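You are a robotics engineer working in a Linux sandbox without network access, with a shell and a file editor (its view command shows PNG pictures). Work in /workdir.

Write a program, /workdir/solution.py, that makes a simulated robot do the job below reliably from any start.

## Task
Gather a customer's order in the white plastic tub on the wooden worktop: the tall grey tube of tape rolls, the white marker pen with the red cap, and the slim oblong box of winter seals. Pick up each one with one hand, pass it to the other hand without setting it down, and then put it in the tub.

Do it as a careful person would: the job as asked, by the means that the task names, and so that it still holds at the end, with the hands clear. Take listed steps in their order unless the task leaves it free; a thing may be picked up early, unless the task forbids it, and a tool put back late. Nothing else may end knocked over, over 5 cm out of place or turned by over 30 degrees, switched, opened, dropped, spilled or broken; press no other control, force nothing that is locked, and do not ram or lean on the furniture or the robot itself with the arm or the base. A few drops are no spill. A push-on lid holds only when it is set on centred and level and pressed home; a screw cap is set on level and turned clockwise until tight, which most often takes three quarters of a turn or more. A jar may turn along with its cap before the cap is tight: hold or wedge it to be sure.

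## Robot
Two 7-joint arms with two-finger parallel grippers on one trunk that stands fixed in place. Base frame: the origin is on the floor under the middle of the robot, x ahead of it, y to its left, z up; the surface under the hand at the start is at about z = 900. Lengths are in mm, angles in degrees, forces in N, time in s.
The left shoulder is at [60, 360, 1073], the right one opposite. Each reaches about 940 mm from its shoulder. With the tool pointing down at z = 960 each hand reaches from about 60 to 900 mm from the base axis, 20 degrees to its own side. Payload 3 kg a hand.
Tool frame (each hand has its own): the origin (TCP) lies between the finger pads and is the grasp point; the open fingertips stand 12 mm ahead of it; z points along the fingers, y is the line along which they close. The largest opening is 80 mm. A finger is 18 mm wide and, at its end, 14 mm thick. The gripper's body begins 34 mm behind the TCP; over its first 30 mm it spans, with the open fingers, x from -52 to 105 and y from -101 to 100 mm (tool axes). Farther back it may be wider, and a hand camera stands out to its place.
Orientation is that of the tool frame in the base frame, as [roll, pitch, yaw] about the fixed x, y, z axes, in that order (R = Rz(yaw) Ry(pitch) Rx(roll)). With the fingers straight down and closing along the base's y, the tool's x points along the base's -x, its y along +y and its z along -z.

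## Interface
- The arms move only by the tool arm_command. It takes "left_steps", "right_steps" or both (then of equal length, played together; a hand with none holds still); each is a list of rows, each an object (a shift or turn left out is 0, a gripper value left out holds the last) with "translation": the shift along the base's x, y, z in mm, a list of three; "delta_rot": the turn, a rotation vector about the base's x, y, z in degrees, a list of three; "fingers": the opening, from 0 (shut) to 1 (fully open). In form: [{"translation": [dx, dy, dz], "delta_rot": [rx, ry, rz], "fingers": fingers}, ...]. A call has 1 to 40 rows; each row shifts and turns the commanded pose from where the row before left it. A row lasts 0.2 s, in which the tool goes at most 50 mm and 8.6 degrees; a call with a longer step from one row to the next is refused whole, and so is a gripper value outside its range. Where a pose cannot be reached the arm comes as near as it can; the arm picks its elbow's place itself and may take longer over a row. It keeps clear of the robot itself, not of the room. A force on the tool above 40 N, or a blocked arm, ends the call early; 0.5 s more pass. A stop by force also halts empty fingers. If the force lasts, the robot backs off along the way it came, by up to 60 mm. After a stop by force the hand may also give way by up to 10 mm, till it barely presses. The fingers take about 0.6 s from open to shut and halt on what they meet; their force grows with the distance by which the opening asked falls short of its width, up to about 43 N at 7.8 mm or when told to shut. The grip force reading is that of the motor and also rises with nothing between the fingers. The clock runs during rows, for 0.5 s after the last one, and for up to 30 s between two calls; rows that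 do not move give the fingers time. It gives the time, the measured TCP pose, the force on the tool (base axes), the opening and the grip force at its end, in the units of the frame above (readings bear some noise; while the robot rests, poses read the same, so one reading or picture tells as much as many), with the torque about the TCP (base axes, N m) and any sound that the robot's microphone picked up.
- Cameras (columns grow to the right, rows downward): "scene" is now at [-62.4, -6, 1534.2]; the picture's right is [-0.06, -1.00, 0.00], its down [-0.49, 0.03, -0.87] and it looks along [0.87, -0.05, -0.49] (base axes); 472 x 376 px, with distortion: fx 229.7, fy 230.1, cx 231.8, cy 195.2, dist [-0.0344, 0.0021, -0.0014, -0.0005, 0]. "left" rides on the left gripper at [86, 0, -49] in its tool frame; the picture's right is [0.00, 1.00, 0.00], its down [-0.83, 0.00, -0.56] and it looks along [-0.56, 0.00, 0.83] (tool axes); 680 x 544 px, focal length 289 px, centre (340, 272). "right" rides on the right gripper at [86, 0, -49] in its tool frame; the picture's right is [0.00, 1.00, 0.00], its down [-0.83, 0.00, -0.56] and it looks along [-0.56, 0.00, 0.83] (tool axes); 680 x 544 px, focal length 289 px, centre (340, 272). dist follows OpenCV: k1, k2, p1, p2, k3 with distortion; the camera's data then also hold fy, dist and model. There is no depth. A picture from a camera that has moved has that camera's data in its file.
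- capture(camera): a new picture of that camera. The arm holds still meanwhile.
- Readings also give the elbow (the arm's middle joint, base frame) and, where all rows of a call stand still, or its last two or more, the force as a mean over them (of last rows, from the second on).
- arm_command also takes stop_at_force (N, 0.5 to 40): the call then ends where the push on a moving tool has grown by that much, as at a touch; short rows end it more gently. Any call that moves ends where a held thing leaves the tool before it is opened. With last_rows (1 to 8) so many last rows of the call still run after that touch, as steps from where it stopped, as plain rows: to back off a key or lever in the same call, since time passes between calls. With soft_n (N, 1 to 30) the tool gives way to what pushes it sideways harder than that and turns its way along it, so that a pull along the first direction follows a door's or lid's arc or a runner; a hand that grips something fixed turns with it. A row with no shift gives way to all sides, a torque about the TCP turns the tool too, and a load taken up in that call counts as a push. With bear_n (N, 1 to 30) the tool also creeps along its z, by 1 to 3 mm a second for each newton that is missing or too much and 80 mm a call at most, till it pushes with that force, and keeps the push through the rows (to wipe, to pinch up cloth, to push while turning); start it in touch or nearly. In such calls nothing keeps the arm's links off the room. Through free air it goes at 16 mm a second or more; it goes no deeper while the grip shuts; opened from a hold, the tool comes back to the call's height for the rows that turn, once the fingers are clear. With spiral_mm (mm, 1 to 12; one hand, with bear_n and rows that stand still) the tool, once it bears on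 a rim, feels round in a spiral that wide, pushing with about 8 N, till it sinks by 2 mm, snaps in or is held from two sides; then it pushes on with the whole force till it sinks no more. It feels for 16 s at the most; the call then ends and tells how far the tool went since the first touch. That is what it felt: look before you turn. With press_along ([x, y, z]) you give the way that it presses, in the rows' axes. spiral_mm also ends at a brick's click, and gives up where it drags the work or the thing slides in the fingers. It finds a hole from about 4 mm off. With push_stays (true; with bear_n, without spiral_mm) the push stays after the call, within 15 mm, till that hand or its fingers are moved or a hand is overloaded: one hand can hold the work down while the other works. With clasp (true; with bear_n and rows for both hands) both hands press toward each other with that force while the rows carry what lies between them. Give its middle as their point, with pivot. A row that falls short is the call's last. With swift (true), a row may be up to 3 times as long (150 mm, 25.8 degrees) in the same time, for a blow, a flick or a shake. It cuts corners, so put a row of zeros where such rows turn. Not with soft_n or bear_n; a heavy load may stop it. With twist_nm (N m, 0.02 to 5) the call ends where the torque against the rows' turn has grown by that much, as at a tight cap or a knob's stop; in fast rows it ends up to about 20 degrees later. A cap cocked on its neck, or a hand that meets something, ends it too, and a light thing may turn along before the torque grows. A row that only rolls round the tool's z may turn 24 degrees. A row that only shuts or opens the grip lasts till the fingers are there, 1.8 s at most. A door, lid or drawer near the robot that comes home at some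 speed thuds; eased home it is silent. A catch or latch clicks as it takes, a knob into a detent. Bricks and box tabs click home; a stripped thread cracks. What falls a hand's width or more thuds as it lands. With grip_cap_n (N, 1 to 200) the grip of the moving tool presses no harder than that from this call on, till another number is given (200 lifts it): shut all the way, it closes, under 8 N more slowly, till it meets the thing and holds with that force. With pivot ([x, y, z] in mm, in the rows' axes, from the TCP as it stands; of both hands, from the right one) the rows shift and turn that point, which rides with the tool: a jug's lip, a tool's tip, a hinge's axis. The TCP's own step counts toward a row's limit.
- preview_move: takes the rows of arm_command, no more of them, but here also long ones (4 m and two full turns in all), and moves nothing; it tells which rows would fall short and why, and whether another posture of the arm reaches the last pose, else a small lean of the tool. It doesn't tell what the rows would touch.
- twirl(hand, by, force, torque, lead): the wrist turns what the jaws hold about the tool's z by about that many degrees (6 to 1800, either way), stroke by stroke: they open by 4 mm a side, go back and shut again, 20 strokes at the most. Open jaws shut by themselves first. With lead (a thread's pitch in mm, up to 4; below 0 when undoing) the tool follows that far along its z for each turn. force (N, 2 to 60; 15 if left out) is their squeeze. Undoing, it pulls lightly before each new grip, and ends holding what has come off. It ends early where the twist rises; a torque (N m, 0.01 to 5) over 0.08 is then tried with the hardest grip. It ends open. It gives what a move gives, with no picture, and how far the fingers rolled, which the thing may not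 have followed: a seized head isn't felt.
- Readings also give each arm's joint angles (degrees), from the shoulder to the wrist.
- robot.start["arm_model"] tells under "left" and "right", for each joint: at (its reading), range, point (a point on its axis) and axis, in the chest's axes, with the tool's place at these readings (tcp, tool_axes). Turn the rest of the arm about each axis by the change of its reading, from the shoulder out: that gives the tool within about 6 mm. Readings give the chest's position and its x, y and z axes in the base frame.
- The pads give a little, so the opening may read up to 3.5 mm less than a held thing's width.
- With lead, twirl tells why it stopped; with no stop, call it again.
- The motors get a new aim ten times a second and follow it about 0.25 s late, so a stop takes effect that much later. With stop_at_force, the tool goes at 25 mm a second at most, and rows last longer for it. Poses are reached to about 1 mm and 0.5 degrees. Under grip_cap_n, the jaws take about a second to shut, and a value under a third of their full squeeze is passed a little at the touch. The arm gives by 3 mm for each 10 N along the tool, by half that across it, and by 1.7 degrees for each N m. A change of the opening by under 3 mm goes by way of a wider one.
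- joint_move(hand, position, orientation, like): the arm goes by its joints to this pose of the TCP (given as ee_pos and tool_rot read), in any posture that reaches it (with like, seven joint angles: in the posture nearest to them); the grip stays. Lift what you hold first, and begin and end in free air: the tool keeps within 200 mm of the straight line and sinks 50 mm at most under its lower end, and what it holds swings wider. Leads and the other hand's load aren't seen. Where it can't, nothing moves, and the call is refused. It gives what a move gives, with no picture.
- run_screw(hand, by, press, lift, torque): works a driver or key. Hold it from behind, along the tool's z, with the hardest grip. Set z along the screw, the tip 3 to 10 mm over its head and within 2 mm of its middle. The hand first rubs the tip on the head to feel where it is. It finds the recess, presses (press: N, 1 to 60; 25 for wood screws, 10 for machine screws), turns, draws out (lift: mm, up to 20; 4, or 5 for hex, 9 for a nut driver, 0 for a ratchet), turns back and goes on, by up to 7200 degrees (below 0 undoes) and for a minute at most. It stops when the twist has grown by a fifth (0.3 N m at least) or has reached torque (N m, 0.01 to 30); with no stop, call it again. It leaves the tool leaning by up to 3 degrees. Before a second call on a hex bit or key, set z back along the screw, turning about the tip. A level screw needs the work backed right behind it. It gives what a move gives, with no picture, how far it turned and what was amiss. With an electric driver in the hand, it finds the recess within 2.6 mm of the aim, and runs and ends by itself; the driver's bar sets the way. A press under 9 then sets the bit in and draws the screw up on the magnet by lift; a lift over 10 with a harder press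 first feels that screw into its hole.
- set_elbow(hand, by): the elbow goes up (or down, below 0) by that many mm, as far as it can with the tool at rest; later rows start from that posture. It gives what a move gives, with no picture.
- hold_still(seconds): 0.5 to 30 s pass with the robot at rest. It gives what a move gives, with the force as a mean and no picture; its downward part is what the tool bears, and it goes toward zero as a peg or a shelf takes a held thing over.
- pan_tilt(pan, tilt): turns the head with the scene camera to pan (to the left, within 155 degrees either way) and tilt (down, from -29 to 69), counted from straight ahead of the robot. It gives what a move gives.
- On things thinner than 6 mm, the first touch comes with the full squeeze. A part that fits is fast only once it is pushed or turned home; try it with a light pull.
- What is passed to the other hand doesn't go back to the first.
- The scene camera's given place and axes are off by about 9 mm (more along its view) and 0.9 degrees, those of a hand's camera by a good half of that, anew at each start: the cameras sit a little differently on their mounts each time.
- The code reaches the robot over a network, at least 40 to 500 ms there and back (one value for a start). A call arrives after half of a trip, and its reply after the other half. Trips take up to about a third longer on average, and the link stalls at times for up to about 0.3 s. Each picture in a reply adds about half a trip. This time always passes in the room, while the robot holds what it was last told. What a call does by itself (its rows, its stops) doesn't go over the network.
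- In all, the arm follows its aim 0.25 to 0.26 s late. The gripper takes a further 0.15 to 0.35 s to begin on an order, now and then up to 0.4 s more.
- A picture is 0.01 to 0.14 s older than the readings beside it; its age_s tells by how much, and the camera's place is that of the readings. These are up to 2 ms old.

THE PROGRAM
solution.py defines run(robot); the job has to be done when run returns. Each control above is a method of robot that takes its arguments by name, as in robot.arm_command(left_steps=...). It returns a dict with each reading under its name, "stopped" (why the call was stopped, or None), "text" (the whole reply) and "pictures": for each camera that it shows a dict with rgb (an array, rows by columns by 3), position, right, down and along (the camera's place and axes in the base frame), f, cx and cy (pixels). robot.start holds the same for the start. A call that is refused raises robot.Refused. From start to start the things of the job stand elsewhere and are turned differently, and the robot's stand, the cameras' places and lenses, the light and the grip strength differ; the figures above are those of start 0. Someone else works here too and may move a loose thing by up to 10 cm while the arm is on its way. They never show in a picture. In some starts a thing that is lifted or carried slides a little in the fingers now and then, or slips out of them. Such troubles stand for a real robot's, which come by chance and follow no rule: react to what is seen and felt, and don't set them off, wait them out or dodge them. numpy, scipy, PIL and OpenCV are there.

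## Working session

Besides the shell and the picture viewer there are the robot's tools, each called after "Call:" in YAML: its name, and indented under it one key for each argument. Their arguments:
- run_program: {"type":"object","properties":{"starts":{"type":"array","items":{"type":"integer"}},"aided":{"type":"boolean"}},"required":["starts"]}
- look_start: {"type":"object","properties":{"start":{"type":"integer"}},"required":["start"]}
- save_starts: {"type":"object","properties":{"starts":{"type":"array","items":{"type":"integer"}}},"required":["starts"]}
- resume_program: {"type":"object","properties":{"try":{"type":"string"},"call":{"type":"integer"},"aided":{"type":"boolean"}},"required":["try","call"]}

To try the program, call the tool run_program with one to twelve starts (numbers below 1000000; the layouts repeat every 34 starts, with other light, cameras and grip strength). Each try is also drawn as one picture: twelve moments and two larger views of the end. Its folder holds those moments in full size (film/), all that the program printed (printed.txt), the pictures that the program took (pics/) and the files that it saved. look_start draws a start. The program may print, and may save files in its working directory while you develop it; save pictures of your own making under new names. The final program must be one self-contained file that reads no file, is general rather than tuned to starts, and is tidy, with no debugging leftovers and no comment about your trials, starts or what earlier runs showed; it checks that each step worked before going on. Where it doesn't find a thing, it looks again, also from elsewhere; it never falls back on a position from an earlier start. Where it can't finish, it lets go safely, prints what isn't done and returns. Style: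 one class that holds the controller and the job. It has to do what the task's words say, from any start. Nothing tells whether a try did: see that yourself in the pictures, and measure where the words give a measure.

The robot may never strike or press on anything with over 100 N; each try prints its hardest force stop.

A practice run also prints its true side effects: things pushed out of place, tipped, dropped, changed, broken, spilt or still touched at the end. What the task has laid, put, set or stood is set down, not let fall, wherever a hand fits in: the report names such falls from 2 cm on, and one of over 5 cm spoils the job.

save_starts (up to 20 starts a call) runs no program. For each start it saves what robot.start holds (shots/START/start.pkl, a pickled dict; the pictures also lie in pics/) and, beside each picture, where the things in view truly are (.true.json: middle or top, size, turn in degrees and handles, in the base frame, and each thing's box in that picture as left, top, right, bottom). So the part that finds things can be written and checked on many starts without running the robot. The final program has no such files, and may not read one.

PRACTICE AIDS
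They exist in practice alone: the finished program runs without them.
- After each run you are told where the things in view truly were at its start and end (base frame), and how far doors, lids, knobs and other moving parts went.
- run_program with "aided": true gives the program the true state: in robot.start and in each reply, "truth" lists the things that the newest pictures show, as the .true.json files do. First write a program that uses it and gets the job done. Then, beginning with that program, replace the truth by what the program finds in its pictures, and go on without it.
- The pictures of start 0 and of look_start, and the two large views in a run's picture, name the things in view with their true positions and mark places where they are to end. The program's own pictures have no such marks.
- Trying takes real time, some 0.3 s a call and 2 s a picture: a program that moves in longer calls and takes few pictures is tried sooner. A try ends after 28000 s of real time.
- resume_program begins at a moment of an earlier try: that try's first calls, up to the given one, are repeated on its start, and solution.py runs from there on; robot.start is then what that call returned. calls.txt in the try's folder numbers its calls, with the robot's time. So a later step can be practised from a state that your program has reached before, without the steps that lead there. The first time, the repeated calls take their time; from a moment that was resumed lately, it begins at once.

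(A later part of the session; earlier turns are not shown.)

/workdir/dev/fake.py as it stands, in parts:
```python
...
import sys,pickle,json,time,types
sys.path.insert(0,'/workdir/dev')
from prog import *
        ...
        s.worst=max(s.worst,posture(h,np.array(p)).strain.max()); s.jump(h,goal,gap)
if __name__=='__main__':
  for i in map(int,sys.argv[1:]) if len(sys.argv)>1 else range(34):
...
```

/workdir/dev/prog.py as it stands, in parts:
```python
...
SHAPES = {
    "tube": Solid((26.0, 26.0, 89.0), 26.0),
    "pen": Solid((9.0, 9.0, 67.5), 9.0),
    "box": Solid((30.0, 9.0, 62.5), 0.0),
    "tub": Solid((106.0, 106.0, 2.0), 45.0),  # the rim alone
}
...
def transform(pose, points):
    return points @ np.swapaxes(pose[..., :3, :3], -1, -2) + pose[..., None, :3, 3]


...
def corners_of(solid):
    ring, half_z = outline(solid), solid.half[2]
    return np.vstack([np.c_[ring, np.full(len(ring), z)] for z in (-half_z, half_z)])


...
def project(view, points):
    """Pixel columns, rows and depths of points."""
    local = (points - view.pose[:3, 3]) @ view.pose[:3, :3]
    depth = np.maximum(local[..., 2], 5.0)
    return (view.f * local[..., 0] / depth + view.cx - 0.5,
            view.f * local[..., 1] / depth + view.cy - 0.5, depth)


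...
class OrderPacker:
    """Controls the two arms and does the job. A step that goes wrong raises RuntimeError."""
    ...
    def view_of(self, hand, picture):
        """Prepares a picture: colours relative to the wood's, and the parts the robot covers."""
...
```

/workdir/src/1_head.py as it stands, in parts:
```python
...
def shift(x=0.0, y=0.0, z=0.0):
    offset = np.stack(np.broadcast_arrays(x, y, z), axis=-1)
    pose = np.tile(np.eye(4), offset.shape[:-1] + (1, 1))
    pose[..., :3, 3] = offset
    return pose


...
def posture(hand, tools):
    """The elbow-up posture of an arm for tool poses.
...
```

View /workdir/runs/006_start84/film.png

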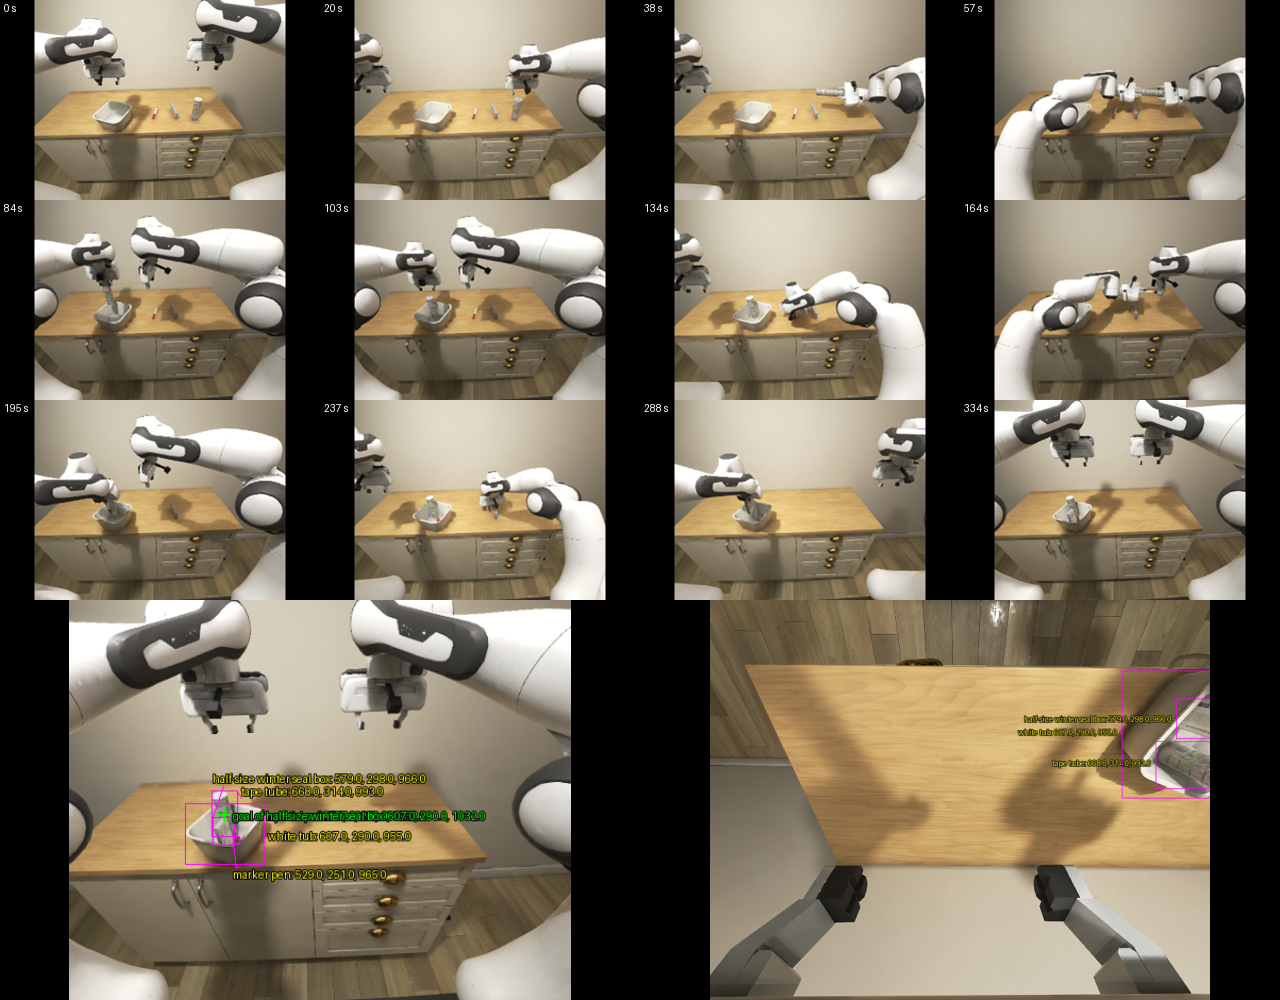

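```bash
cd /workdir && ls runs/006_start84 && cut -c1-200 runs/006_start84/log.txt; cat runs/006_start84/printed.txt
```

```text
calls.txt
dump.pkl
film
film.png
log.txt
pics
printed.txt
solution.py
   0.0 c0   == survey ('tub', 'tube')
   4.7 c6   search tub [2, 3] q0.56 s0.73 [ 604.3  290.1 1008. ] err [-2.7  0.1  0. ] 0
   4.7 c6   search tube [2, 3] q0.58 s0.73 [ 619.3 -294.   989. ] err [ 1.3 -1.   0. ] 0
   4.7 c6   search pen [2, 3] q0.83 s1.00 [695.7   2.7 909. ] err [ 3.7 -1.3  0. ] -1
   4.7 c6   search box [2, 3] q0.73 s1.00 [ 682.  -145.9  930. ] err [ 2.  -0.9  0. ] 1
   4.7 c6   == pick tube
   4.7 c6   plan_grasp tube right 0.0 [ 619.3 -294.  1056.1] z [  -2.5   -0.2 -100. ]
   4.7 c6   plan_put tube left 0.3 [ 60.2  27.6 -12.1  -1.7   0.9  -0.1  19.8   3.3]
  20.0 c11    fit tube [4] q0.67 s1.00 err [ 0.2 -0.   0. ] 0
  20.0 c11    fit pen [4] q0.86 s1.00 err [ 3.  -2.5  0. ] -1
  20.0 c11    fit box [4] q0.67 s1.00 err [ 2.  -0.1  0. ] 0
  27.4 c14  gap right 0 -> 51.9 F [0.5, -0.1, 0.0] at [ 617.9 -292.9 1055.6]
  28.9 c16    fit tube [5] q0.70 s0.75 err [ 1.9 -0.3 -1.2] 1
  28.9 c16  hold True change [-2.6 -0.1  0.4] [0.2 0.6 0.1]
  28.9 c16  == hand_over
  28.9 c16  plan_pass 3.9 [ 657.5 -309.4 1100.6] [19.4 98.1  2.4] [ 684.9 -175.4 1099.3] [-19.6 -98.1  -0.7]
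  44.7 c22    fit tube [6, 7] q0.60 s0.87 err [ 0.8 -4.5 -3.1] -0
  44.7 c22  hold True change [-0.4  0.9 -4.9] [ 0.3 -0.7 -0.1]
  50.6 c26    fit tube [8, 9] q0.60 s0.80 err [ 0.7 -1.9 -2.5] -2
  50.6 c26  hold True change [ 2.3 -0.3  2.7] [ 0.2 -1.4  0. ]
  54.9 c27  gap left 0 -> 52.0 F [0.4, 0.1, -0.1] at [ 685.2 -179.6 1097.6]
  56.5 c28  gap right 76 -> 76.1 F [0.2, -0.3, -0.3] at [ 658.2 -309.  1100. ]
  58.2 c29  == put
  64.8 c31  plan_put tube left 0.8 [58.3 24.2 -7.9 -1.2 -0.3  0.2 19.8  1.7]
  83.4 c38    fit tube [10, 11] q0.37 s0.73 err [-0.2  0.6  0. ] -0
  83.4 c38    fit tube [10, 11] q0.38 s0.73 err [ 0.8 -0.1  0.5] 0
  83.4 c38  hold True change [ 2.6 -0.7 -1.4] [-0.2 -1.   0.1]
  83.4 c38    fit tub [10, 11] q0.68 s0.83 err [1.  0.5 0. ] -0
  83.4 c38    fit pen [10, 11] q0.93 s0.81 err [ 3.6 -1.8  0. ] -1
  83.4 c38    fit box [10, 11] q0.57 s0.34 err [-0.7  0.3  0. ] 0
  83.4 c38  plan_put tube left 0.7 [59.1 25.1 -7.2 -0.7  0.2  0.3 20.   1. ]
  98.0 c42  STOP stopped in row 8 (left hand): the force on the tool changed by as much as was asked; the commanded pose now li [[0.5, -0.7, -0.1]]
  99.6 c43  gap left 76 -> 76.1 F [-0.7, 0.9, 0.3] at [ 669.   314.  1059.1]
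 102.6 c46  in tub tube [12, 13] q0.31 s1.00 [667.2 313.3 993.5] err [-0.8 -0.7  0.5] 1 180 [904.0, 1082.0]
 102.6 c46  == pick pen
 102.6 c46  plan_grasp pen right 0.1 [655.3  11.4 914.9] z [  8.5  -2.3 -99.6]
 102.6 c46  plan_put pen left 2.0 [-50.6  -8.6  -8.4  11.6   0.1  -1.9  19.4   8.5]
 126.7 c52    fit pen [14] q0.89 s1.00 err [ 1.2 -1.7  0. ] -1
 133.9 c55  gap right 0 -> 18.8 F [0.8, 1.1, 3.4] at [654.2  10.  913.1]
 135.4 c57    fit pen [15] q0.94 s0.69 err [ 1.  -1.2 -0.4] -1
 135.4 c57  hold True change [ 1.  -0.7 -2.2] [ 0.1  0.8 -0.3]
 135.4 c57  == hand_over
 135.4 c57  plan_pass 5.5 [ 647.4 -290.6 1120.3] [  4.9   3.4 -99.8] [ 667.2 -204.9 1111.3] [-21.5 -97.2   9.2]
 154.0 c67    fit pen [16, 17] q0.68 s0.77 err [0.9 2.6 2.8] -1
 154.0 c67  hold True change [-1.2  0.6 -2.1] [-0.  -1.9 -0.1]
 160.0 c71    fit pen [18, 19] q0.84 s0.69 err [0.4 1.2 3.5] -1
 160.0 c71  hold True change [ 1.8  0.  -0.1] [ 0.1 -0.9  0.1]
 163.4 c72  gap left 0 -> 15.9 F [1.7, -0.9, -0.8] at [ 666.5 -203.4 1114.3]
 164.9 c73  gap right 43 -> 42.6 F [0.3, 0.2, 0.2] at [ 646.5 -292.2 1116.5]
 166.6 c74  == put
 172.8 c78  plan_put pen left 2.6 [-52.8  -9.5  -5.3   8.7  -2.4  -1.7  19.3   6.2]
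 191.2 c85    fit pen [20, 21] q0.59 s0.72 err [0.5 2.2 0.9] 0
 191.2 c85  hold True change [-3.4 -1.5  0.2] [0.2 0.5 0.1]
 191.2 c85    fit tub [20, 21] q0.56 s0.86 err [-0.1  0.4  0. ] 0
 191.2 c85    fit box [20, 21] q0.55 s0.33 err [-0.8  0.1  0. ] 0
 191.2 c85  plan_put pen left 2.4 [-54.9 -10.   -4.    9.   -3.3  -1.8  19.3   5.2]
 205.0 c89  STOP stopped in row 10 (left hand): the force on the tool changed by as much as was asked; the commanded pose now l [[-0.1, 0.0, -0.5]]
 206.3 c90  gap left 40 -> 40.5 F [0.3, -0.1, -0.1] at [ 538.   274.6 1024.5]
 209.2 c93  in tub pen [22, 23] q0.57 s0.62 [529.1 252.1 966.9] err [0.1 1.1 1.9] -2 77 [900.0, 1030.0]
 209.2 c93  == pick box
 209.2 c93  plan_grasp box right 0.0 [ 713.4 -138.7  938.6] z [-14.6  -2.6 -98.9]
 209.2 c93  plan_put box left 2.2 [-26.2  22.6  -6.4   7.9   0.1 -10.5  18.6   1.1]
 231.6 c99    fit box [24] q0.95 s1.00 err [0.4 0.1 0. ] 0
 238.2 c102 gap right 0 -> 17.6 F [0.6, -0.4, 1.0] at [ 713.4 -138.   939.5]
 239.7 c104   fit box [25] q0.92 s0.71 err [ 1.5  0.6 -4.4] -1
 239.7 c104 hold True change [-3.2 -0.   5.9] [-0.5  1.7  0.2]
 239.7 c104 == hand_over
 239.7 c104 plan_pass 2.1 [ 797.9 -151.4  993.6] [ 33.7  66.6 -66.5] [ 778.4  -82.3 1021.4] [ 24.  -91.  -33.9]
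 255.2 c110   fit box [26, 27] q0.87 s0.81 err [ 2.5 -2.  -3. ] 0
 255.2 c110 hold True change [-1.8 -0.  -2.7] [-0.2 -1.3 -0. ]
 261.0 c114   fit box [28, 29] q0.89 s0.54 err [ 1.9 -0.7 -2.7] -0
 261.0 c114 hold True change [ 1.8 -0.1  0.2] [ 0.3 -0.4  0.3]
 264.4 c115 gap left 0 -> 16.6 F [-0.7, -0.2, 0.0] at [ 779.1  -85.6 1020.8]
 265.9 c116 gap right 40 -> 40.2 F [0.1, -0.1, 0.2] at [ 798.3 -151.2  994.9]
 267.6 c117 == put
 273.2 c119 plan_put box left 4.3 [-30.4   2.7  -4.4   2.7  -4.9  -9.6  19.1   2.9]
 293.4 c128   fit box [30, 31] q0.31 s0.69 err [-0.   0.2 -1.8] 2
 293.4 c128   fit box [30, 31] q0.31 s0.69 err [-0.1  0.2 -2. ] 1
 293.4 c128 hold True change [ 2.4 -0.5  0. ] [ 0.2 -0.  -0.2]
 293.4 c128   fit tub [30, 31] q0.58 s0.83 err [ 0.1 -0.3  0. ] 0
 293.4 c128 plan_put box left 3.2 [-29.2   5.8  -4.5   0.9  -6.3 -10.   19.7   2.8]
 308.1 c132 STOP stopped in row 11 (left hand): the force on the tool changed by as much as was asked; the commanded pose now l [[0.6, 0.0, -0.4]]
 309.6 c133 gap left 41 -> 40.5 F [0.2, 0.1, -1.0] at [ 575.   286.  1005.4]
 312.7 c136 in tub box [32, 33] q0.30 s0.77 [579.4 298.1 966.8] err [0.4 0.1 0.8] 65 90 [904.0, 1029.0]
 312.7 c136 == survey ('tub',)
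 333.0 c143   fit tub [34, 35] q0.51 s0.71 err [-2.3  0.4  0. ] -0
 333.0 c143 search tube [34, 35] q0.28 s0.95 [1103.7  409.7  926. ] err [435.7  95.7 -67. ] 90 BIG
 333.0 c143 search pen [34, 35] q0.22 s0.80 [1098.9 -195.3  909. ] err [ 569.9 -446.3  -56. ] 42 BIG
 333.0 c143 search box [34, 35] q0.25 s0.87 [1102.7  464.6  930. ] err [523.7 166.6 -36. ] -22 BIG
Packed: {'pen', 'tube', 'box'}
time 333.0 pics 34 calls 143 cpu 66
```

```bash
cd /workdir && cat > dev/replay.py <<'EOF'
import sys,pickle,types,copy,glob
sys.path.insert(0,'/workdir/dev')
from prog import *
np.set_printoptions(suppress=True,precision=1,linewidth=200)
def load(run):
    run=glob.glob(f'/workdir/runs/*{run}*')[-1] if '/' not in run else run
    return pickle.load(open(run+'/dump.pkl','rb'))
def packer(state):
    P=OrderPacker.__new__(OrderPacker); P.__dict__.update(copy.deepcopy(state)); P.rng=np.random.default_rng(0); return P
def view(D,i):
    s=D['shots'][i]; P=packer(s['state']); pic=dict(s['picture']); pic['rgb']=cv2.imdecode(pic['rgb'],1)
    v=P.view_of(s['hand'],pic); v.rgb=pic['rgb']; return v
def draw(img,v,name,pose,col):
    u,w,d=project(v,transform(pose,corners_of(SHAPES[name])))
    if (d>5).all(): cv2.polylines(img,[cv2.convexHull(np.c_[u,w].astype(np.int32))],True,col,1)
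def sheet(imgs,path,cols=2,scale=1):
    imgs=list(imgs)
    while len(imgs)%cols: imgs.append(np.zeros_like(imgs[0]))
    im=np.vstack([np.hstack(imgs[k:k+cols]) for k in range(0,len(imgs),cols)])
    cv2.imwrite(path,cv2.resize(im,None,fx=scale,fy=scale,interpolation=cv2.INTER_AREA)[...,::-1])
if __name__=='__main__':
    D=load(sys.argv[1]); out=[]
    for i in map(int,sys.argv[2:]):
        v=view(D,i); img=v.rgb.copy(); st=D['shots'][i]['state']
        for n,p in st['places'].items(): draw(img,v,n,p,(0,200,255))
        for e in D['events']:
            if i in e['views']:
                if e.get('fit'): draw(img,v,e['name'],e['fit'].pose,(0,255,0))
                if 'pose' in e: draw(img,v,e['state']['held'].name,e['pose'],(255,0,255))
        cv2.putText(img,str(i),(5,20),0,0.7,(255,255,0),2); out.append(img)
    n=len(out); sheet(out,'/workdir/pics/replay.png',cols=2 if n<5 else 3,scale=1 if n<5 else 0.7)
EOF
python3 dev/replay.py 006_ 18 19 22 23 32 34
```

```text
(no output)
```

View /workdir/pics/replay.png

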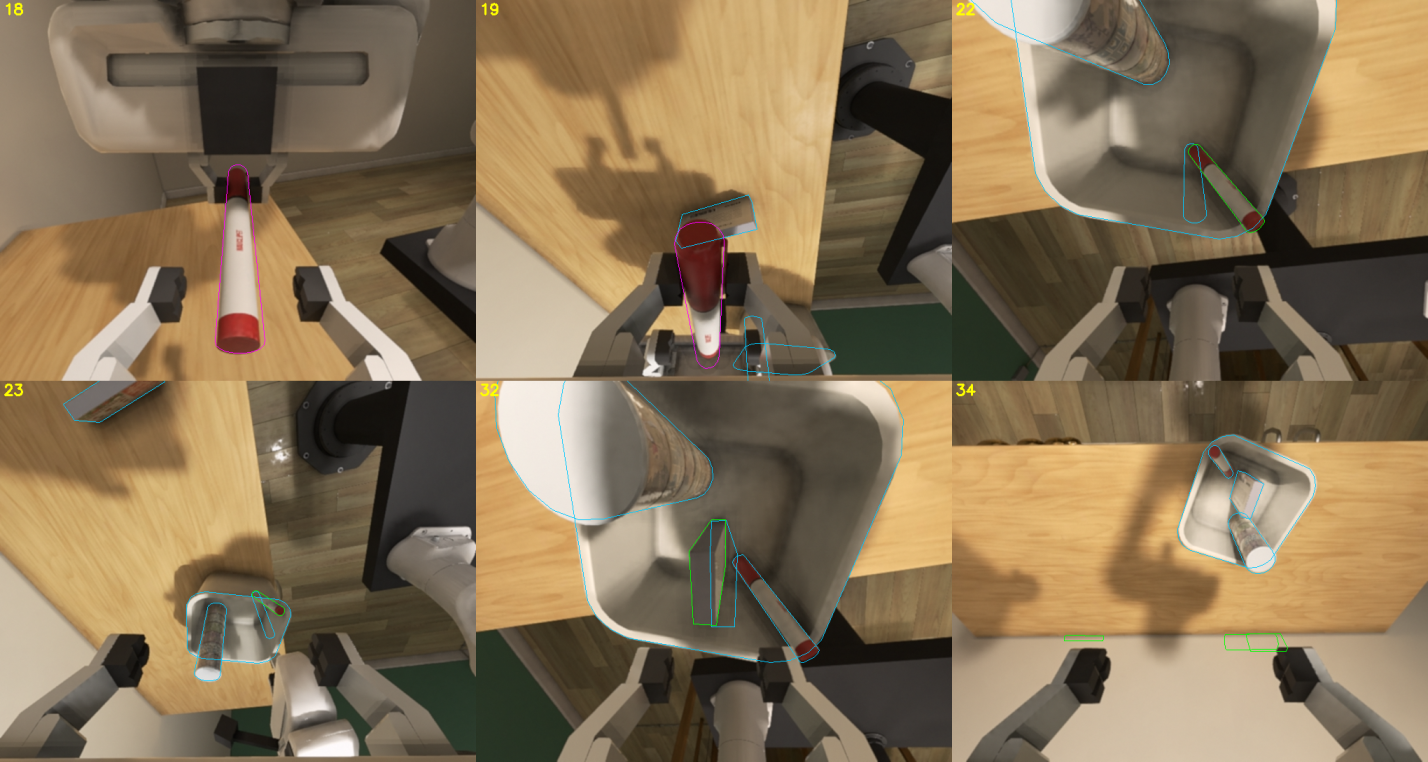

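Call:
run_program:
  starts: [16,50,17,19,22,5]
  aided: true

```text
start 16: the program ran to its end; ended at 437 s after 227 calls; force stops 0; side effects: none; picture: runs/007_start16/film.png
truly, at the start (base frame, mm): tape tube middle [618.0, -293.0, 989.0], turned 139.0 degrees; white tub middle [607.0, 290.0, 955.0], turned 70.0 degrees; marker pen middle [692.0, 4.0, 909.0], turned 168.0 degrees; half-size winter seal box middle [680.0, -145.0, 930.0], turned -170.0 degrees
truly, at the end (base frame, mm): tape tube middle [664.0, 309.0, 993.0], turned 55.0 degrees; white tub middle [607.0, 290.0, 955.0], turned 70.0 degrees; marker pen middle [581.0, 281.0, 913.0], turned 45.0 degrees; half-size winter seal box middle [677.0, -48.0, 930.0], turned 89.0 degrees
truly, parts that move: top drawer slides from 0 (shut) to 475 (open) mm: 0 at the start, 0 to 0 on the way, 0 at the end; second drawer slides from 0 (shut) to 475 (open) mm: 0 at the start, 0 to 0 on the way, 0 at the end
Trying again: the right hand cannot get where it should.
Trying again: something has been moved.
Trying again: the pen slipped out.
Trying again: the box slipped out.
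Trying again: something has been moved.
Trying again: the right hand cannot get where it should.
Trying again: the right hand cannot get where it should.
Trying again: the right hand cannot get where it should.
Trying again: the right hand cannot get where it should.
Trying again: the right hand cannot get where it should.
Trying again: the right hand cannot get where it should.
Trying again: the right hand cannot get where it should.
Trying again: the right hand cannot get where it should.
Traceback (most recent call last):
  File "solution.py", line 1377, in run
    P.do_job()
    ~~~~~~~~^^
  File "solution.py", line 1235, in do_job
    self.survey(("tub",))
    ~~~~~~~~~~~^^^^^^^^^^
  File "solution.py", line 1364, in f
    try: return getattr(OrderPacker, k)(s, *a, **kw)
                ~~~~~~~~~~~~~~~~~~~~~~~^^^^^^^^^^^^^
  File "solution.py", line 1086, in survey
    self.spread_hands(*spot)
    ~~~~~~~~~~~~~~~~~^^^^^^^
  File "solution.py", line 1061, in spread_hands
    self.travel(hand, self.side_pose(hand, *spot), FULL_GAP)
    ~~~~~~~~~~~^^^^^^^^^^^^^^^^^^^^^^^^^^^^^^^^^^^^^^^^^^^^^
  File "solution.py", line 1047, in travel
    raise RuntimeError(f"the {hand} hand cannot get where it should")
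RuntimeError: the right hand cannot get where it should

time 365.6 pics 66 calls 227 cpu 157

start 50: the program ran to its end; ended at 280 s after 146 calls; force stops 0; side effects: marker was dropped, not set down; marker pen was let fall 5 cm into its place; picture: runs/007_start50/film.png
truly, at the start (base frame, mm): tape tube middle [618.0, -293.0, 989.0], turned 139.0 degrees; white tub middle [607.0, 290.0, 955.0], turned 70.0 degrees; marker pen middle [692.0, 4.0, 909.0], turned 168.0 degrees; half-size winter seal box middle [680.0, -145.0, 930.0], turned -170.0 degrees
truly, at the end (base frame, mm): tape tube middle [669.0, 318.0, 993.0], turned 21.0 degrees; white tub middle [610.0, 291.0, 955.0], turned 70.0 degrees; marker pen middle [594.0, 285.0, 912.0], turned 90.0 degrees; half-size winter seal box middle [631.0, 242.0, 966.0], turned 162.0 degrees
truly, parts that move: top drawer slides from 0 (shut) to 475 (open) mm: 0 at the start, 0 to 0 on the way, 0 at the end; second drawer slides from 0 (shut) to 475 (open) mm: 0 at the start, 0 to 0 on the way, 0 at the end
Packed: {'box', 'pen'}
time 279.6 pics 36 calls 146 cpu 70

start 17: the program ran to its end; ended at 295 s after 141 calls; force stops 0; side effects: none; picture: runs/007_start17/film.png
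truly, at the start (base frame, mm): tape tube middle [628.0, -193.0, 989.0], turned 99.0 degrees; white tub middle [614.0, 329.0, 955.0], turned -126.0 degrees; marker pen middle [745.0, -30.0, 909.0], turned -114.0 degrees; half-size winter seal box middle [959.0, -218.0, 930.0], turned -71.0 degrees
truly, at the end (base frame, mm): tape tube middle [675.0, 336.0, 993.0], turned 117.0 degrees; white tub middle [614.0, 329.0, 955.0], turned -126.0 degrees; marker pen middle [603.0, 321.0, 914.0], turned 40.0 degrees; half-size winter seal box middle [611.0, 279.0, 966.0], turned -23.0 degrees
truly, parts that move: top drawer slides from 0 (shut) to 475 (open) mm: 0 at the start, 0 to 0 on the way, 0 at the end; second drawer slides from 0 (shut) to 475 (open) mm: 0 at the start, 0 to 0 on the way, 0 at the end
Packed: {'pen', 'tube', 'box'}
time 294.1 pics 37 calls 141 cpu 72

start 19: the program ran to its end; ended at 360 s after 152 calls; force stops 0; side effects: none; picture: runs/007_start19/film.png
truly, at the start (base frame, mm): tape tube middle [891.0, -216.0, 989.0], turned -127.0 degrees; white tub middle [852.0, 258.0, 955.0], turned 0.0 degrees; marker pen middle [655.0, 225.0, 909.0], turned -30.0 degrees; half-size winter seal box middle [946.0, -321.0, 930.0], turned 135.0 degrees
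truly, at the end (base frame, mm): tape tube middle [897.0, 217.0, 993.0], turned 159.0 degrees; white tub middle [852.0, 258.0, 955.0], turned 0.0 degrees; marker pen middle [795.0, 183.0, 971.0], turned -125.0 degrees; half-size winter seal box middle [818.0, 272.0, 966.0], turned 94.0 degrees
truly, parts that move: top drawer slides from 0 (shut) to 475 (open) mm: 0 at the start, 0 to 0 on the way, 0 at the end; second drawer slides from 0 (shut) to 475 (open) mm: 0 at the start, 0 to 0 on the way, 0 at the end; right stock cupboard door turns from 0 (shut) to 108 (open) degrees: 0 at the start, 0 to 0 on the way, 0 at the end
Trying again: something has been moved.
Packed: {'box', 'tube', 'pen'}
time 358.1 pics 37 calls 152 cpu 81

start 22: the program ran to its end; ended at 206 s after 90 calls; force stops 0; side effects: marker was dropped, not set down; marker pen was let fall 13 cm into its place; picture: runs/007_start22/film.png
truly, at the start (base frame, mm): tape tube middle [543.0, -197.0, 989.0], turned -50.0 degrees; white tub middle [922.0, 229.0, 955.0], turned 104.0 degrees; marker pen middle [618.0, 121.0, 909.0], turned -131.0 degrees; half-size winter seal box middle [703.0, -201.0, 930.0], turned -76.0 degrees
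truly, at the end (base frame, mm): tape tube middle [922.0, 240.0, 993.0], turned 52.0 degrees; white tub middle [922.0, 229.0, 955.0], turned 104.0 degrees; marker pen middle [939.0, 194.0, 913.0], turned -155.0 degrees; half-size winter seal box middle [703.0, -201.0, 930.0], turned -76.0 degrees
truly, parts that move: top drawer slides from 0 (shut) to 475 (open) mm: 0 at the start, 0 to 0 on the way, 0 at the end; right stock cupboard door turns from 0 (shut) to 108 (open) degrees: 0 at the start, 0 to 0 on the way, 0 at the end
Trying again: the tub has been moved.
Trying again: the tub has been moved.
Trying again: the tub has been moved.
Trying again: the tub has been moved.
Trying again: the tub has been moved.
Trying again: the tub has been moved.
Trying again: the tub has been moved.
Trying again: the tub has been moved.
Trying again: the tub has been moved.
Trying again: the tub has been moved.
Trying again: the tub has been moved.
Trying again: the tub has been moved.
Trying again: the tub has been moved.
Trying again: the tub has been moved.
Trying again: the tub has been moved.
Trying again: the tub has been moved.
Trying again: the tub has been moved.
Trying again: the tub has been moved.
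Trying again: the tub has been moved.
Trying again: the tub has been moved.
Traceback (most recent call last):
  File "solution.py", line 1377, in run
    P.do_job()
    ~~~~~~~~^^
  File "solution.py", line 1235, in do_job
    self.survey(("tub",))
    ~~~~~~~~~~~^^^^^^^^^^
  File "solution.py", line 1364, in f
    try: return getattr(OrderPacker, k)(s, *a, **kw)
                ~~~~~~~~~~~~~~~~~~~~~~~^^^^^^^^^^^^^
  File "solution.py", line 1086, in survey
    self.spread_hands(*spot)
    ~~~~~~~~~~~~~~~~~^^^^^^^
  File "solution.py", line 1061, in spread_hands
    self.travel(hand, self.side_pose(hand, *spot), FULL_GAP)
    ~~~~~~~~~~~^^^^^^^^^^^^^^^^^^^^^^^^^^^^^^^^^^^^^^^^^^^^^
  File "solution.py", line 1047, in travel
    raise RuntimeError(f"the {hand} hand cannot get where it should")
RuntimeError: the right hand cannot get where it should

time 195.9 pics 24 calls 90 cpu 48

start 5: the program ran to its end; ended at 298 s after 143 calls; force stops 0; side effects: none; picture: runs/007_start5/film.png
truly, at the start (base frame, mm): tape tube middle [556.0, -169.0, 989.0], turned 142.0 degrees; white tub middle [740.0, 109.0, 955.0], turned -55.0 degrees; marker pen middle [790.0, -88.0, 909.0], turned -7.0 degrees; half-size winter seal box middle [754.0, -215.0, 930.0], turned 110.0 degrees
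truly, at the end (base frame, mm): tape tube middle [805.0, 99.0, 993.0], turned -146.0 degrees; white tub middle [740.0, 109.0, 955.0], turned -55.0 degrees; marker pen middle [729.0, 114.0, 913.0], turned 37.0 degrees; half-size winter seal box middle [728.0, 63.0, 966.0], turned -12.0 degrees
truly, parts that move: top drawer slides from 0 (shut) to 475 (open) mm: 0 at the start, 0 to 0 on the way, 0 at the end; second drawer slides from 0 (shut) to 475 (open) mm: 0 at the start, 0 to 0 on the way, 0 at the end
Packed: {'tube', 'pen', 'box'}
time 296.9 pics 38 calls 143 cpu 70
```

```bash
cd /workdir && grep -v "  fit\|search" runs/007_start50/log.txt | cut -c1-170 | sed -n 14,45p; grep "search\|== survey" runs/007_start50/log.txt | cut -c1-150; python3 -c "
import cv2,glob
print(sorted(glob.glob('runs/007_start50/film/*')))"
```

```text
  56.1 c31  plan_put tube left 0.6 [ 60.   27.2 -11.5  -1.2   0.1  -0.8  19.7   0.5]
  79.7 c44  hold True change [ 0.   0.1 -0.7] [-0.4 -0.4 -0. ]
  79.7 c44  plan_put tube left 0.7 [ 59.2  26.1 -12.3  -1.5   0.   -0.7  19.7  -0. ]
  93.3 c48  STOP stopped in row 9 (left hand): the force on the tool changed by as much as was asked; the commanded pose now li [[0.3, 0.0, 0.3]]
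  94.6 c49  gap left 76 -> 75.7 F [0.5, -0.6, 0.6] at [ 671.5  317.2 1064.4]
  97.4 c52  in tub tube [12, 13] q0.33 s1.00 [667.8 316.7 993.5] err [-1.2 -1.3  0.5] 1 180 [904.0, 1082.0]
  97.4 c52  == pick pen
  97.4 c52  plan_grasp pen right 0.1 [651.5  11.9 915.1] z [ 12.5  -2.7 -99.2]
  97.4 c52  plan_put pen left 1.6 [-23.2  11.4 -96.3 -34.2   1.3  12.6  18.3   0.5]
 123.3 c60  gap right 0 -> 18.7 F [0.3, 0.4, 0.5] at [652.2  11.4 914.5]
 124.6 c62  hold True change [-1.2 -0.6 -1. ] [ 0.   2.3 -0.4]
 124.6 c62  == hand_over
 124.6 c62  plan_pass 4.4 [ 666.7  -74.3 1142.8] [  6.   -3.8 -99.7] [ 696.5    9.8 1121.3] [-27.3 -96.2  -3. ]
 137.1 c68  hold True change [ 0.5 -0.2 -1.7] [-0.1 -1.2 -0.5]
 141.9 c72  hold True change [-0.7 -0.5  2.4] [ 0.2 -0.2 -0.2]
 144.0 c75  hold True change [ 0.8 -0.1 -1.1] [0.3 0.5 0. ]
 146.8 c76  gap left 0 -> 16.2 F [1.1, 0.2, 0.7] at [ 694.9    9.2 1127.2]
 148.3 c77  gap right 43 -> 42.8 F [-0.3, 0.0, -0.5] at [ 666.5  -75.4 1144.7]
 149.8 c78  == put
 156.8 c84  plan_put pen left 1.6 [-29.3   8.9  86.   31.1  -0.2 -29.5  15.2   4.2]
 178.0 c93  hold True change [-2.1  0.   2.8] [-0.2 -0.4 -0.1]
 178.0 c93  plan_put pen left 1.6 [-29.1   7.6  86.7  32.9   0.5 -29.6  15.3   3.7]
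 190.0 c97  STOP stopped in row 11 (left hand): the force on the tool changed by as much as was asked; the commanded pose now l [[1.0, 0.3, 0.9]]
 191.2 c98  gap left 40 -> 39.8 F [-0.2, -0.5, 0.2] at [ 566.8  237.7 1008.2]
 194.1 c101 in tub pen [24, 25] q0.36 s0.72 [587.  282.6 943.2] err [-7.  -2.4 31.2] -9 BIG 54 [898.0, 926.0]
 194.1 c101 == pick box
 194.1 c101 plan_grasp box right 0.0 [ 646.3 -151.1  939.9] z [ 11.6   0.7 -99.3]
 194.1 c101 plan_put box left 2.4 [ 29.3 -43.9  48.4  11.2   0.5  -7.6  18.1  10.6]
 214.6 c109 gap right 0 -> 17.1 F [-0.1, -0.2, 0.0] at [ 644.9 -152.3  939. ]
 215.9 c111 hold True change [-3.6 -0.1  0.2] [ 0.1  2.5 -0.4]
 215.9 c111 == hand_over
 215.9 c111 plan_pass 5.8 [ 666.  -234.5  989.8] [ 20.1  48.4 -85.2] [ 680.4 -156.3 1013.5] [-18.  -95.2 -24.6]
   0.0 c0   == survey ('tub', 'tube')
   4.0 c6   search tub [2, 3] q0.74 s0.73 [ 606.8  289.8 1008. ] err [-0.2 -0.2  0. ] -0
   4.0 c6   search tube [2, 3] q0.63 s0.74 [ 618.5 -292.9  989. ] err [0.5 0.1 0. ] 0
   4.0 c6   search pen [2, 3] q0.87 s1.00 [692.6   3.5 909. ] err [ 0.6 -0.5  0. ] -1
   4.0 c6   search box [2, 3] q0.84 s1.00 [ 681.  -145.3  930. ] err [ 1.  -0.3  0. ] -0
 271.3 c140 == survey ('tub',)
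 279.6 c146 search tube [36, 37] q0.39 s0.83 [1103.6  134.6  926. ] err [ 434.6 -183.4  -67. ] 90 BIG
 279.6 c146 search pen [36, 37] q0.17 s1.00 [1095.2  427.7  909. ] err [501.2 142.7  -3. ] 0 BIG
 279.6 c146 search box [36, 37] q0.32 s0.69 [1043.6 -614.1  930. ] err [ 412.6 -856.1  -36. ] 19 BIG
['runs/007_start50/film/00_0s.png', 'runs/007_start50/film/01_26s.png', 'runs/007_start50/film/02_45s.png', 'runs/007_start50/film/03_56s.png', 'runs/007_start50/film/04_77s.png', 'runs/007_start50/film/05_98s.png', 'runs/007_start50/film/06_119s.png', 'runs/007_start50/film/07_145s.png', 'runs/007_start50/film/08_181s.png', 'runs/007_start50/film/09_205s.png', 'runs/007_start50/film/10_243s.png', 'runs/007_start50/film/11_280s.png']
```

```bash
cd /workdir && grep -n "PREVIEW\|!!\|==" runs/007_start16/log.txt | cut -c1-420 | head -32; echo; grep "fit tub\|search tub\|PREVIEW\|in tub" runs/007_start22/log.txt | cut -c1-400 | head; echo;  grep -B6 '!!' runs/007_start19/log.txt | cut -c1-170
```

```text
1:   0.0 c0   == survey ('tub', 'tube')
6:   4.7 c7   PREVIEW right hand would fall short: row 1, 2 (row 1: the arm is stretched; short by 6.0 mm and 0.0 degrees; no clear posture reaches the last pose from here; it does with the tool turned by [21.0, -21.0, 0.0] degrees about the base axes)
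7:   4.7 c8   PREVIEW right hand would fall short: row 1, 2 (row 1: the arm is stretched; short by 6.0 mm and 0.0 degrees; no clear posture reaches the last pose from here; it does with the tool turned by [21.0, -21.0, 0.0] degrees about the base axes)
8:   4.7 c9   PREVIEW right hand would fall short: row 1, 2 (row 1: the arm is stretched; short by 6.0 mm and 0.0 degrees; no clear posture reaches the last pose from here; it does with the tool turned by [21.0, -21.0, 0.0] degrees about the base axes)
9:   4.7 c9   !! survey RuntimeError('the right hand cannot get where it should')
10:   4.7 c9   == survey ('tub', 'tube')
15:   4.7 c11  == pick tube
24:  32.1 c21  == hand_over
32:  56.7 c34  == put
44:  99.4 c51  == pick pen
49: 123.0 c57  !! pick RuntimeError('something has been moved')
50: 123.0 c57  == survey ('tub', 'pen')
55: 131.3 c63  == pick pen
63: 154.1 c73  == hand_over
66: 159.0 c76  !! hand_over RuntimeError('the pen slipped out')
67: 159.0 c76  == survey ('tub', 'pen')
72: 166.2 c82  == pick pen
80: 189.2 c92  == hand_over
92: 218.6 c111 == put
102: 257.8 c128 == pick box
109: 287.2 c139 == hand_over
121: 315.8 c158 == put
124: 329.7 c167 !! put RuntimeError('the box slipped out')
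125: 329.7 c167 == survey ('tub', 'box')
130: 338.0 c173 == pick box
135: 357.0 c178 !! pick RuntimeError('something has been moved')
136: 357.0 c178 == survey ('tub', 'box')
141: 365.6 c185 PREVIEW right hand would fall short: row 2 (row 2: the arm is stretched; short by 14.0 mm and 0.0 degrees; no clear posture reaches the last pose from here; it does with the tool turned by [21.0, -21.0, 0.0] degrees about the base axes)
142: 365.6 c186 PREVIEW right hand would fall short: row 2 (row 2: the arm is stretched; short by 14.0 mm and 0.0 degrees; no clear posture reaches the last pose from here; it does with the tool turned by [21.0, -21.0, 0.0] degrees about the base axes)
143: 365.6 c187 PREVIEW right hand would fall short: row 2 (row 2: the arm is stretched; short by 14.0 mm and 0.0 degrees; no clear posture reaches the last pose from here; it does with the tool turned by [21.0, -21.0, 0.0] degrees about the base axes)
144: 365.6 c187 !! survey RuntimeError('the right hand cannot get where it should')
145: 365.6 c187 == survey ('tub', 'box')

   5.3 c6   search tub [2, 3] q0.42 s0.91 [ 917.2  229.2 1008. ] err [-4.8  0.2  0. ] 0
   5.3 c6   search tube [2, 3] q0.59 s0.81 [ 541.4 -197.3  989. ] err [-1.6 -0.3  0. ] 0
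  21.7 c11    fit tube [4] q0.57 s1.00 err [-1.6 -1.4  0. ] 0
  31.1 c16    fit tube [5] q0.58 s0.76 err [-0.7 -0.9  0.1] 1
  46.4 c22    fit tube [6, 7] q0.70 s0.87 err [-0.3 -0.6 -0.2] 1
  52.6 c26    fit tube [8, 9] q0.72 s0.88 err [ 0.7 -0.5 -4.7] -1
  56.0 c29    fit tube [10, 11] q0.71 s0.88 err [ 0.5 -0.3 -3.9] 0
  84.8 c40    fit tube [12, 13] q0.31 s0.82 err [ 0.7  0.2 -0.4] 0
  84.8 c40    fit tube [12, 13] q0.31 s0.79 err [ 2.2  0.1 -2.8] 0
  84.8 c40    fit tub [12, 13] q0.41 s0.67 err [-3.4 -1.   0. ] 0

 101.2 c42  gap left 76 -> 76.2 F [0.1, -0.3, 0.2] at [ 894.9  216.9 1065.7]
 104.2 c45  in tub tube [12, 13] q0.38 s0.75 [898.5 216.2 993.1] err [ 1.5 -0.8  0.1] 0 180 [904.0, 1082.0]
 104.2 c45  == pick pen
 104.2 c45  plan_grasp pen right 4.9 [619.3 247.9 916.7] z [ 38.3 -13.2 -91.4]
 104.2 c45  plan_put pen left 1.9 [-33.7 -27.2  -3.7  16.1   0.5   0.1  18.8   4.7]
 123.8 c50    fit pen [14] q-0.15 s0.81 err [ 26.8 -84.9   1. ] -34 BIG
 123.8 c50  !! pick RuntimeError('something has been moved')
```

```bash
cd /workdir && for r in 007_start16 007_start17 007_start5 007_start19 007_start22; do echo $r; grep -B4 "in tub pen\|in tub box" runs/$r/log.txt | grep "plan_put\|STOP\|gap\|in tub" | sed 's/stopped in row.*now l//' | cut -c1-150; done; grep -n "fit tub \|search tub \|PREVIEW\|in tub\|plan_put" runs/007_start22/log.txt | cut -c1-330 | head -20
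```

```text
007_start16
 241.3 c120 plan_put pen left 2.9 [-36.4  -5.4   3.8   9.7  -3.   -5.2  19.2   1.9]
 253.4 c124 STOP i [[0.5, 0.1, 0.2]]
 254.9 c125 gap left 40 -> 40.4 F [0.1, -0.3, -0.3] at [ 553.2  280.8 1018.9]
 257.8 c128 in tub pen [35, 36] q0.69 s0.38 [641.1 328.8 953.2] err [60.1 47.8 40.2] -12 BIG 0 [904.0, 922.0]
007_start17
 168.5 c83  plan_put pen left 2.2 [  1.9   8.3  57.5  21.4   1.8 -10.4  19.9   1.3]
 181.7 c87  STOP  [[0.0, 0.7, 1.2]]
 183.1 c88  gap left 40 -> 40.6 F [0.0, -0.1, 0.5] at [ 587.8  303.1 1014.7]
 186.0 c91  in tub pen [25, 26] q0.54 s0.59 [604.1 322.  913.7] err [ 1.1  1.  -0.3] 1 116 [900.0, 928.0]
 266.7 c127 plan_put box left 2.0 [  0.2 -51.2  28.    3.6  -0.2   6.3  17.1   2.2]
 279.8 c131 STOP i [[0.6, 0.3, -0.7]]
 281.2 c132 gap left 42 -> 41.6 F [0.6, 0.3, 0.4] at [ 604.8  275.3 1014.1]
 283.9 c135 in tub box [35, 36] q0.24 s0.47 [610.5 258.3 967. ] err [ -0.5 -20.7   1. ] 37 BIG 90 [904.0, 1029.0]
007_start5
 170.0 c76  plan_put pen left 1.8 [ -12.1    7.2 -124.7  -25.6    0.1    6.4   17.3    2.1]
 183.7 c80  STOP i [[0.6, 0.4, 0.3]]
 185.1 c81  gap left 40 -> 40.1 F [-0.7, 0.3, 0.7] at [ 686.5   87.1 1010.6]
 188.2 c84  in tub pen [22, 23] q0.31 s0.75 [721.5 111.6 942.4] err [-7.5 -2.4 29.4] -7 BIG 0 [904.0, 922.0]
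 268.1 c129 plan_put box left 1.9 [-10.3 -49.3  31.1  10.7   0.7  -2.7  17.5   1.3]
 282.1 c133 STOP  [[0.5, -0.6, 1.1]]
 283.6 c134 gap left 41 -> 41.4 F [-0.8, 0.2, -0.4] at [ 711.    60.  1012.6]
 286.6 c137 in tub box [36, 37] q0.24 s0.47 [738.8  19.3 971.9] err [ 10.8 -43.7   5.9] 44 BIG 90 [904.0, 1029.0]
007_start19
 205.3 c87  plan_put pen right 5.6 [-44.2 -55.2 121.4  -0.1   8.6  41.2  12.1  12. ]
 219.6 c91  STOP  [[-0.3, -0.4, 1.0]]
 221.1 c92  gap right 41 -> 40.9 F [-0.1, 0.4, -0.1] at [ 801.7  177.1 1026.3]
 224.1 c95  in tub pen [25, 26] q0.64 s0.56 [797.4 184.5 970.3] err [ 2.4  1.5 -0.7] -2 89 [903.0, 1038.0]
 315.9 c135 plan_put box left 2.5 [-35.7  13.7   3.5   9.3   2.7   1.3  16.8   5.2]
 330.7 c139 STOP  [[1.3, -0.3, 0.4]]
 332.4 c140 gap left 40 -> 40.7 F [0.8, 0.4, 0.0] at [ 797.4  278.2 1015.9]
 335.5 c143 in tub box [35, 36] q0.27 s0.80 [801.9 321.1 964.3] err [-16.1  49.1  -1.7] 3 BIG 90 [904.0, 1029.0]
007_start22
2:   5.3 c6   search tub [2, 3] q0.42 s0.91 [ 917.2  229.2 1008. ] err [-4.8  0.2  0. ] 0
8:   5.3 c6   plan_put tube left 4.3 [ -2.3 -12.4   3.4   2.2   0.6  29.   15.2   9.4]
26:  70.4 c34  plan_put tube left 3.5 [   2.6   10.8 -169.4   -1.7   -0.4  -26.    15.5   10.8]
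30:  84.8 c40    fit tub [12, 13] q0.41 s0.67 err [-3.4 -1.   0. ] 0
33:  84.8 c40  plan_put tube left 3.7 [   0.6   10.4 -170.2   -2.3   -0.4  -26.    15.5   10.3]
36: 106.0 c48  in tub tube [14, 15] q0.29 s0.82 [920.9 238.9 993.2] err [-0.1 -0.1  0.2] 1 180 [904.0, 1082.0]
39: 106.0 c48  plan_put pen left 1.9 [-13.2 -35.1  12.1  19.1  -1.1   8.4  19.    5.5]
53: 165.2 c73  plan_put pen left 1.9 [-10.3 -35.9  12.1  20.5  -0.9   8.4  19.    5.7]
56: 179.7 c79    fit tub [22, 23] q0.35 s0.86 err [-1.1 -0.6  0. ] -0
99: 195.9 c87  search tub [24, 25] q0.28 s0.71 [1061.  -272.7 1008. ] err [ 139.  -501.7    0. ] -14 BIG
102: 195.9 c88  PREVIEW right hand would fall short: row 1, 2 (row 1: the arm is stretched; short by 6.0 mm and 0.0 degrees; no clear posture reaches the last pose from here; it does with the tool turned by [21.0, -21.0, 0.0] degrees about the base axes)
103: 195.9 c89  PREVIEW right hand would fall short: row 1, 2 (row 1: the arm is stretched; short by 6.0 mm and 0.0 degrees; no clear posture reaches the last pose from here; it does with the tool turned by [21.0, -21.0, 0.0] degrees about the base axes)
104: 195.9 c90  PREVIEW right hand would fall short: row 1, 2 (row 1: the arm is stretched; short by 6.0 mm and 0.0 degrees; no clear posture reaches the last pose from here; it does with the tool turned by [21.0, -21.0, 0.0] degrees about the base axes)
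```

```bash
cd /workdir && cat > dev/joints.py <<'EOF'
from replay import *
for run in sys.argv[1:]:
    D=load(run); print(run); last={}
    for h,p,r,j,e in D['joints']:
        T=shift(*p); T[:3,:3]=Rotation.from_euler('xyz',r,True).as_matrix(); a=posture(h,T)
        if h in last and np.abs(np.array(j)-last[h]).max()<25: continue
        last[h]=np.array(j)
        print(h[0],np.array(p).astype(int),'j',np.array(j).astype(int),'roll',int(a.roll),'elbow err',(np.array(e)-a.balls[0]).astype(int),f'strain {a.strain:.1f}')
EOF
cd dev && python3 joints.py 007_start16
```

```text
007_start16
l [ 569  190 1339] j [ 11   1   6  76   0 102  18] roll 18 elbow err [0 0 0] strain 0.0
r [ 570 -189 1341] j [  8   1  10  76   0 102  18] roll 18 elbow err [ 2 -1  4] strain 0.0
l [ 497  499 1239] j [ -2 -18 -12 112  -3  85 -14] roll -17 elbow err [-6 22  1] strain 0.0
r [ 618 -292 1127] j [  3   0   3 109   0  69   0] roll 0 elbow err [ 2 -2 -1] strain 0.0
r [ 661 -318 1043] j [-15  27  -2 110  87 101  40] roll 40 elbow err [ 6  4 -1] strain 0.0
l [ 691 -113 1060] j [16 42 11 79 87 69 44] roll 44 elbow err [ 7 16 -4] strain 0.0
r [ 497 -498 1240] j [-12 -18  -3 113  -1  84 -16] roll -17 elbow err [-2 -3 -3] strain 0.0
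l [ 649  200 1195] j [   3    7    5   92   23   79 -114] roll -115 elbow err [0 3 0] strain 0.0
l [ 661  299 1190] j [   1    7    5   92   -3   79 -180] roll -181 elbow err [0 3 0] strain 0.0
r [ 546   19 1250] j [ 18  13  23  76  -5  91 -36] roll -39 elbow err [ 10 -14   4] strain 0.0
l [ 525  471 1227] j [-12 -14   0 111   0  82 -41] roll -41 elbow err [-2  1  1] strain 0.0
r [642  16 985] j [ 26  27   9  94 -11  54  53] roll 50 elbow err [12 -9  1] strain 0.0
r [ 569 -188 1339] j [ 13   1   5  76   0 101  18] roll 18 elbow err [0 0 0] strain 0.0
l [ 571  188 1339] j [ -1   1  21  76   0 101  18] roll 18 elbow err [ 0  2 -1] strain 0.0
l [ 500  499 1237] j [-15 -17  -1 112   0  84 -17] roll -17 elbow err [-4  3  0] strain 0.0
r [695  37 983] j [ 27  38   7  76 -11  60  52] roll 50 elbow err [  5 -11  -1] strain 0.0
r [ 569 -189 1339] j [ 12   1   5  77   0 101  18] roll 18 elbow err [-1 -1 -2] strain 0.0
l [ 569  188 1338] j [  0   1  19  77   0 101  18] roll 18 elbow err [ 0  0 -2] strain 0.0
l [ 499  499 1238] j [-14 -17  -3 112   0  85 -17] roll -18 elbow err [-2  3  0] strain 0.0
r [695  40 984] j [ 27  38   8  76 -12  60  52] roll 49 elbow err [  8 -14   0] strain 0.0
r [ 677   -3 1040] j [-25  36  59 104  12  32 -69] roll -93 elbow err [  51 -107  -31] strain 0.0
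l [ 699  132 1118] j [-2 24  9 90 60 80 58] roll 57 elbow err [ 3 10 -1] strain 0.0
r [ 499 -499 1239] j [-83 -31  49 111  23  90 -38] roll -17 elbow err [ 63 125 -29] strain 0.0
l [ 576  236 1146] j [   2  -14    7  129   18   48 -131] roll -129 elbow err [ -1 -12  -1] strain 0.0
l [ 553  279 1141] j [   5  -21    4  137   -1   43 -186] roll -184 elbow err [ 0 -8 -1] strain 0.0
r [ 546   19 1248] j [-86 -32  98  74  32  98 -58] roll -39 elbow err [-45  97 -32] strain 0.0
l [ 508  459 1213] j [-23 -20   9 119   4  77 -51] roll -48 elbow err [  3 -17   0] strain 0.0
l [ 500  501 1237] j [-32 -18  11 113   4  84 -21] roll -17 elbow err [  6 -20   0] strain 0.0
r [ 722 -136 1006] j [-121  -58  109   71   52   91  -15] roll 6 elbow err [-25 124 -66] strain 0.0
r [ 672 -191 1000] j [-115  -42  106  107   83   86   48] roll 58 elbow err [ -3 156 -60] strain 0.0
l [ 658  -42 1042] j [ -5  27  37 104  75  37  57] roll 55 elbow err [29 56 -8] strain 0.0
r [ 497 -500 1237] j [-90 -36  52 111  28  92 -42] roll -18 elbow err [ 84 139 -42] strain 0.0
l [ 569  190 1340] j [ -6   1  25  76   0 102  18] roll 18 elbow err [0 4 1] strain 0.0
r [ 567 -190 1337] j [-92 -38  72  74  39 112  -7] roll 18 elbow err [  2 142 -49] strain 0.0
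l [ 499  500 1241] j [-19 -17   1 112   0  85 -18] roll -18 elbow err [ 2 -2 -1] strain 0.0
r [ 673  -97 1005] j [-106  -42  112   96   53   70  -96] roll -74 elbow err [-39 135 -51] strain 0.0
r [ 567 -189 1337] j [-92 -37  72  74  39 112  -6] roll 18 elbow err [  6 142 -51] strain 0.0
l [ 569  189 1340] j [ -4   1  23  76   0 102  19] roll 18 elbow err [0 2 0] strain 0.0
```

```bash
cd /workdir && grep -B5 '!! pick' runs/007_start16/log.txt | cut -c1-150; python3 dev/replay.py 007_start22 2 3 22 23 24 25
```

```text
  99.4 c51  == pick pen
  99.4 c51  plan_grasp pen right 0.1 [652.6  14.6 915.1] z [ 12.6  -2.9 -99.2]
  99.4 c51  plan_put pen left 1.9 [-69.6  -4.  -12.3   2.9   1.7   3.3  20.    5.9]
 123.0 c57    fit pen [16] q0.14 s1.00 err [-68.   -4.4   0. ] 19 BIG
 123.0 c57    fit box [16] q0.88 s0.54 err [ 1.7 -0.6  0. ] 0
 123.0 c57  !! pick RuntimeError('something has been moved')
--
 338.0 c173 == pick box
 338.0 c173 plan_grasp box right 0.1 [675.7 -82.7 939.8] z [  1.1  19.4 -98.1]
 338.0 c173 plan_put box left 2.1 [-42.1 -25.6  47.5   3.4  -2.5   5.1  19.3   6.9]
 357.0 c178   fit tub [49] q0.13 s0.84 err [6.  3.6 0. ] 16
 357.0 c178   fit box [49] q0.93 s1.00 err [-1.3  1.5  0. ] 0
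 357.0 c178 !! pick RuntimeError('something has been moved')
```

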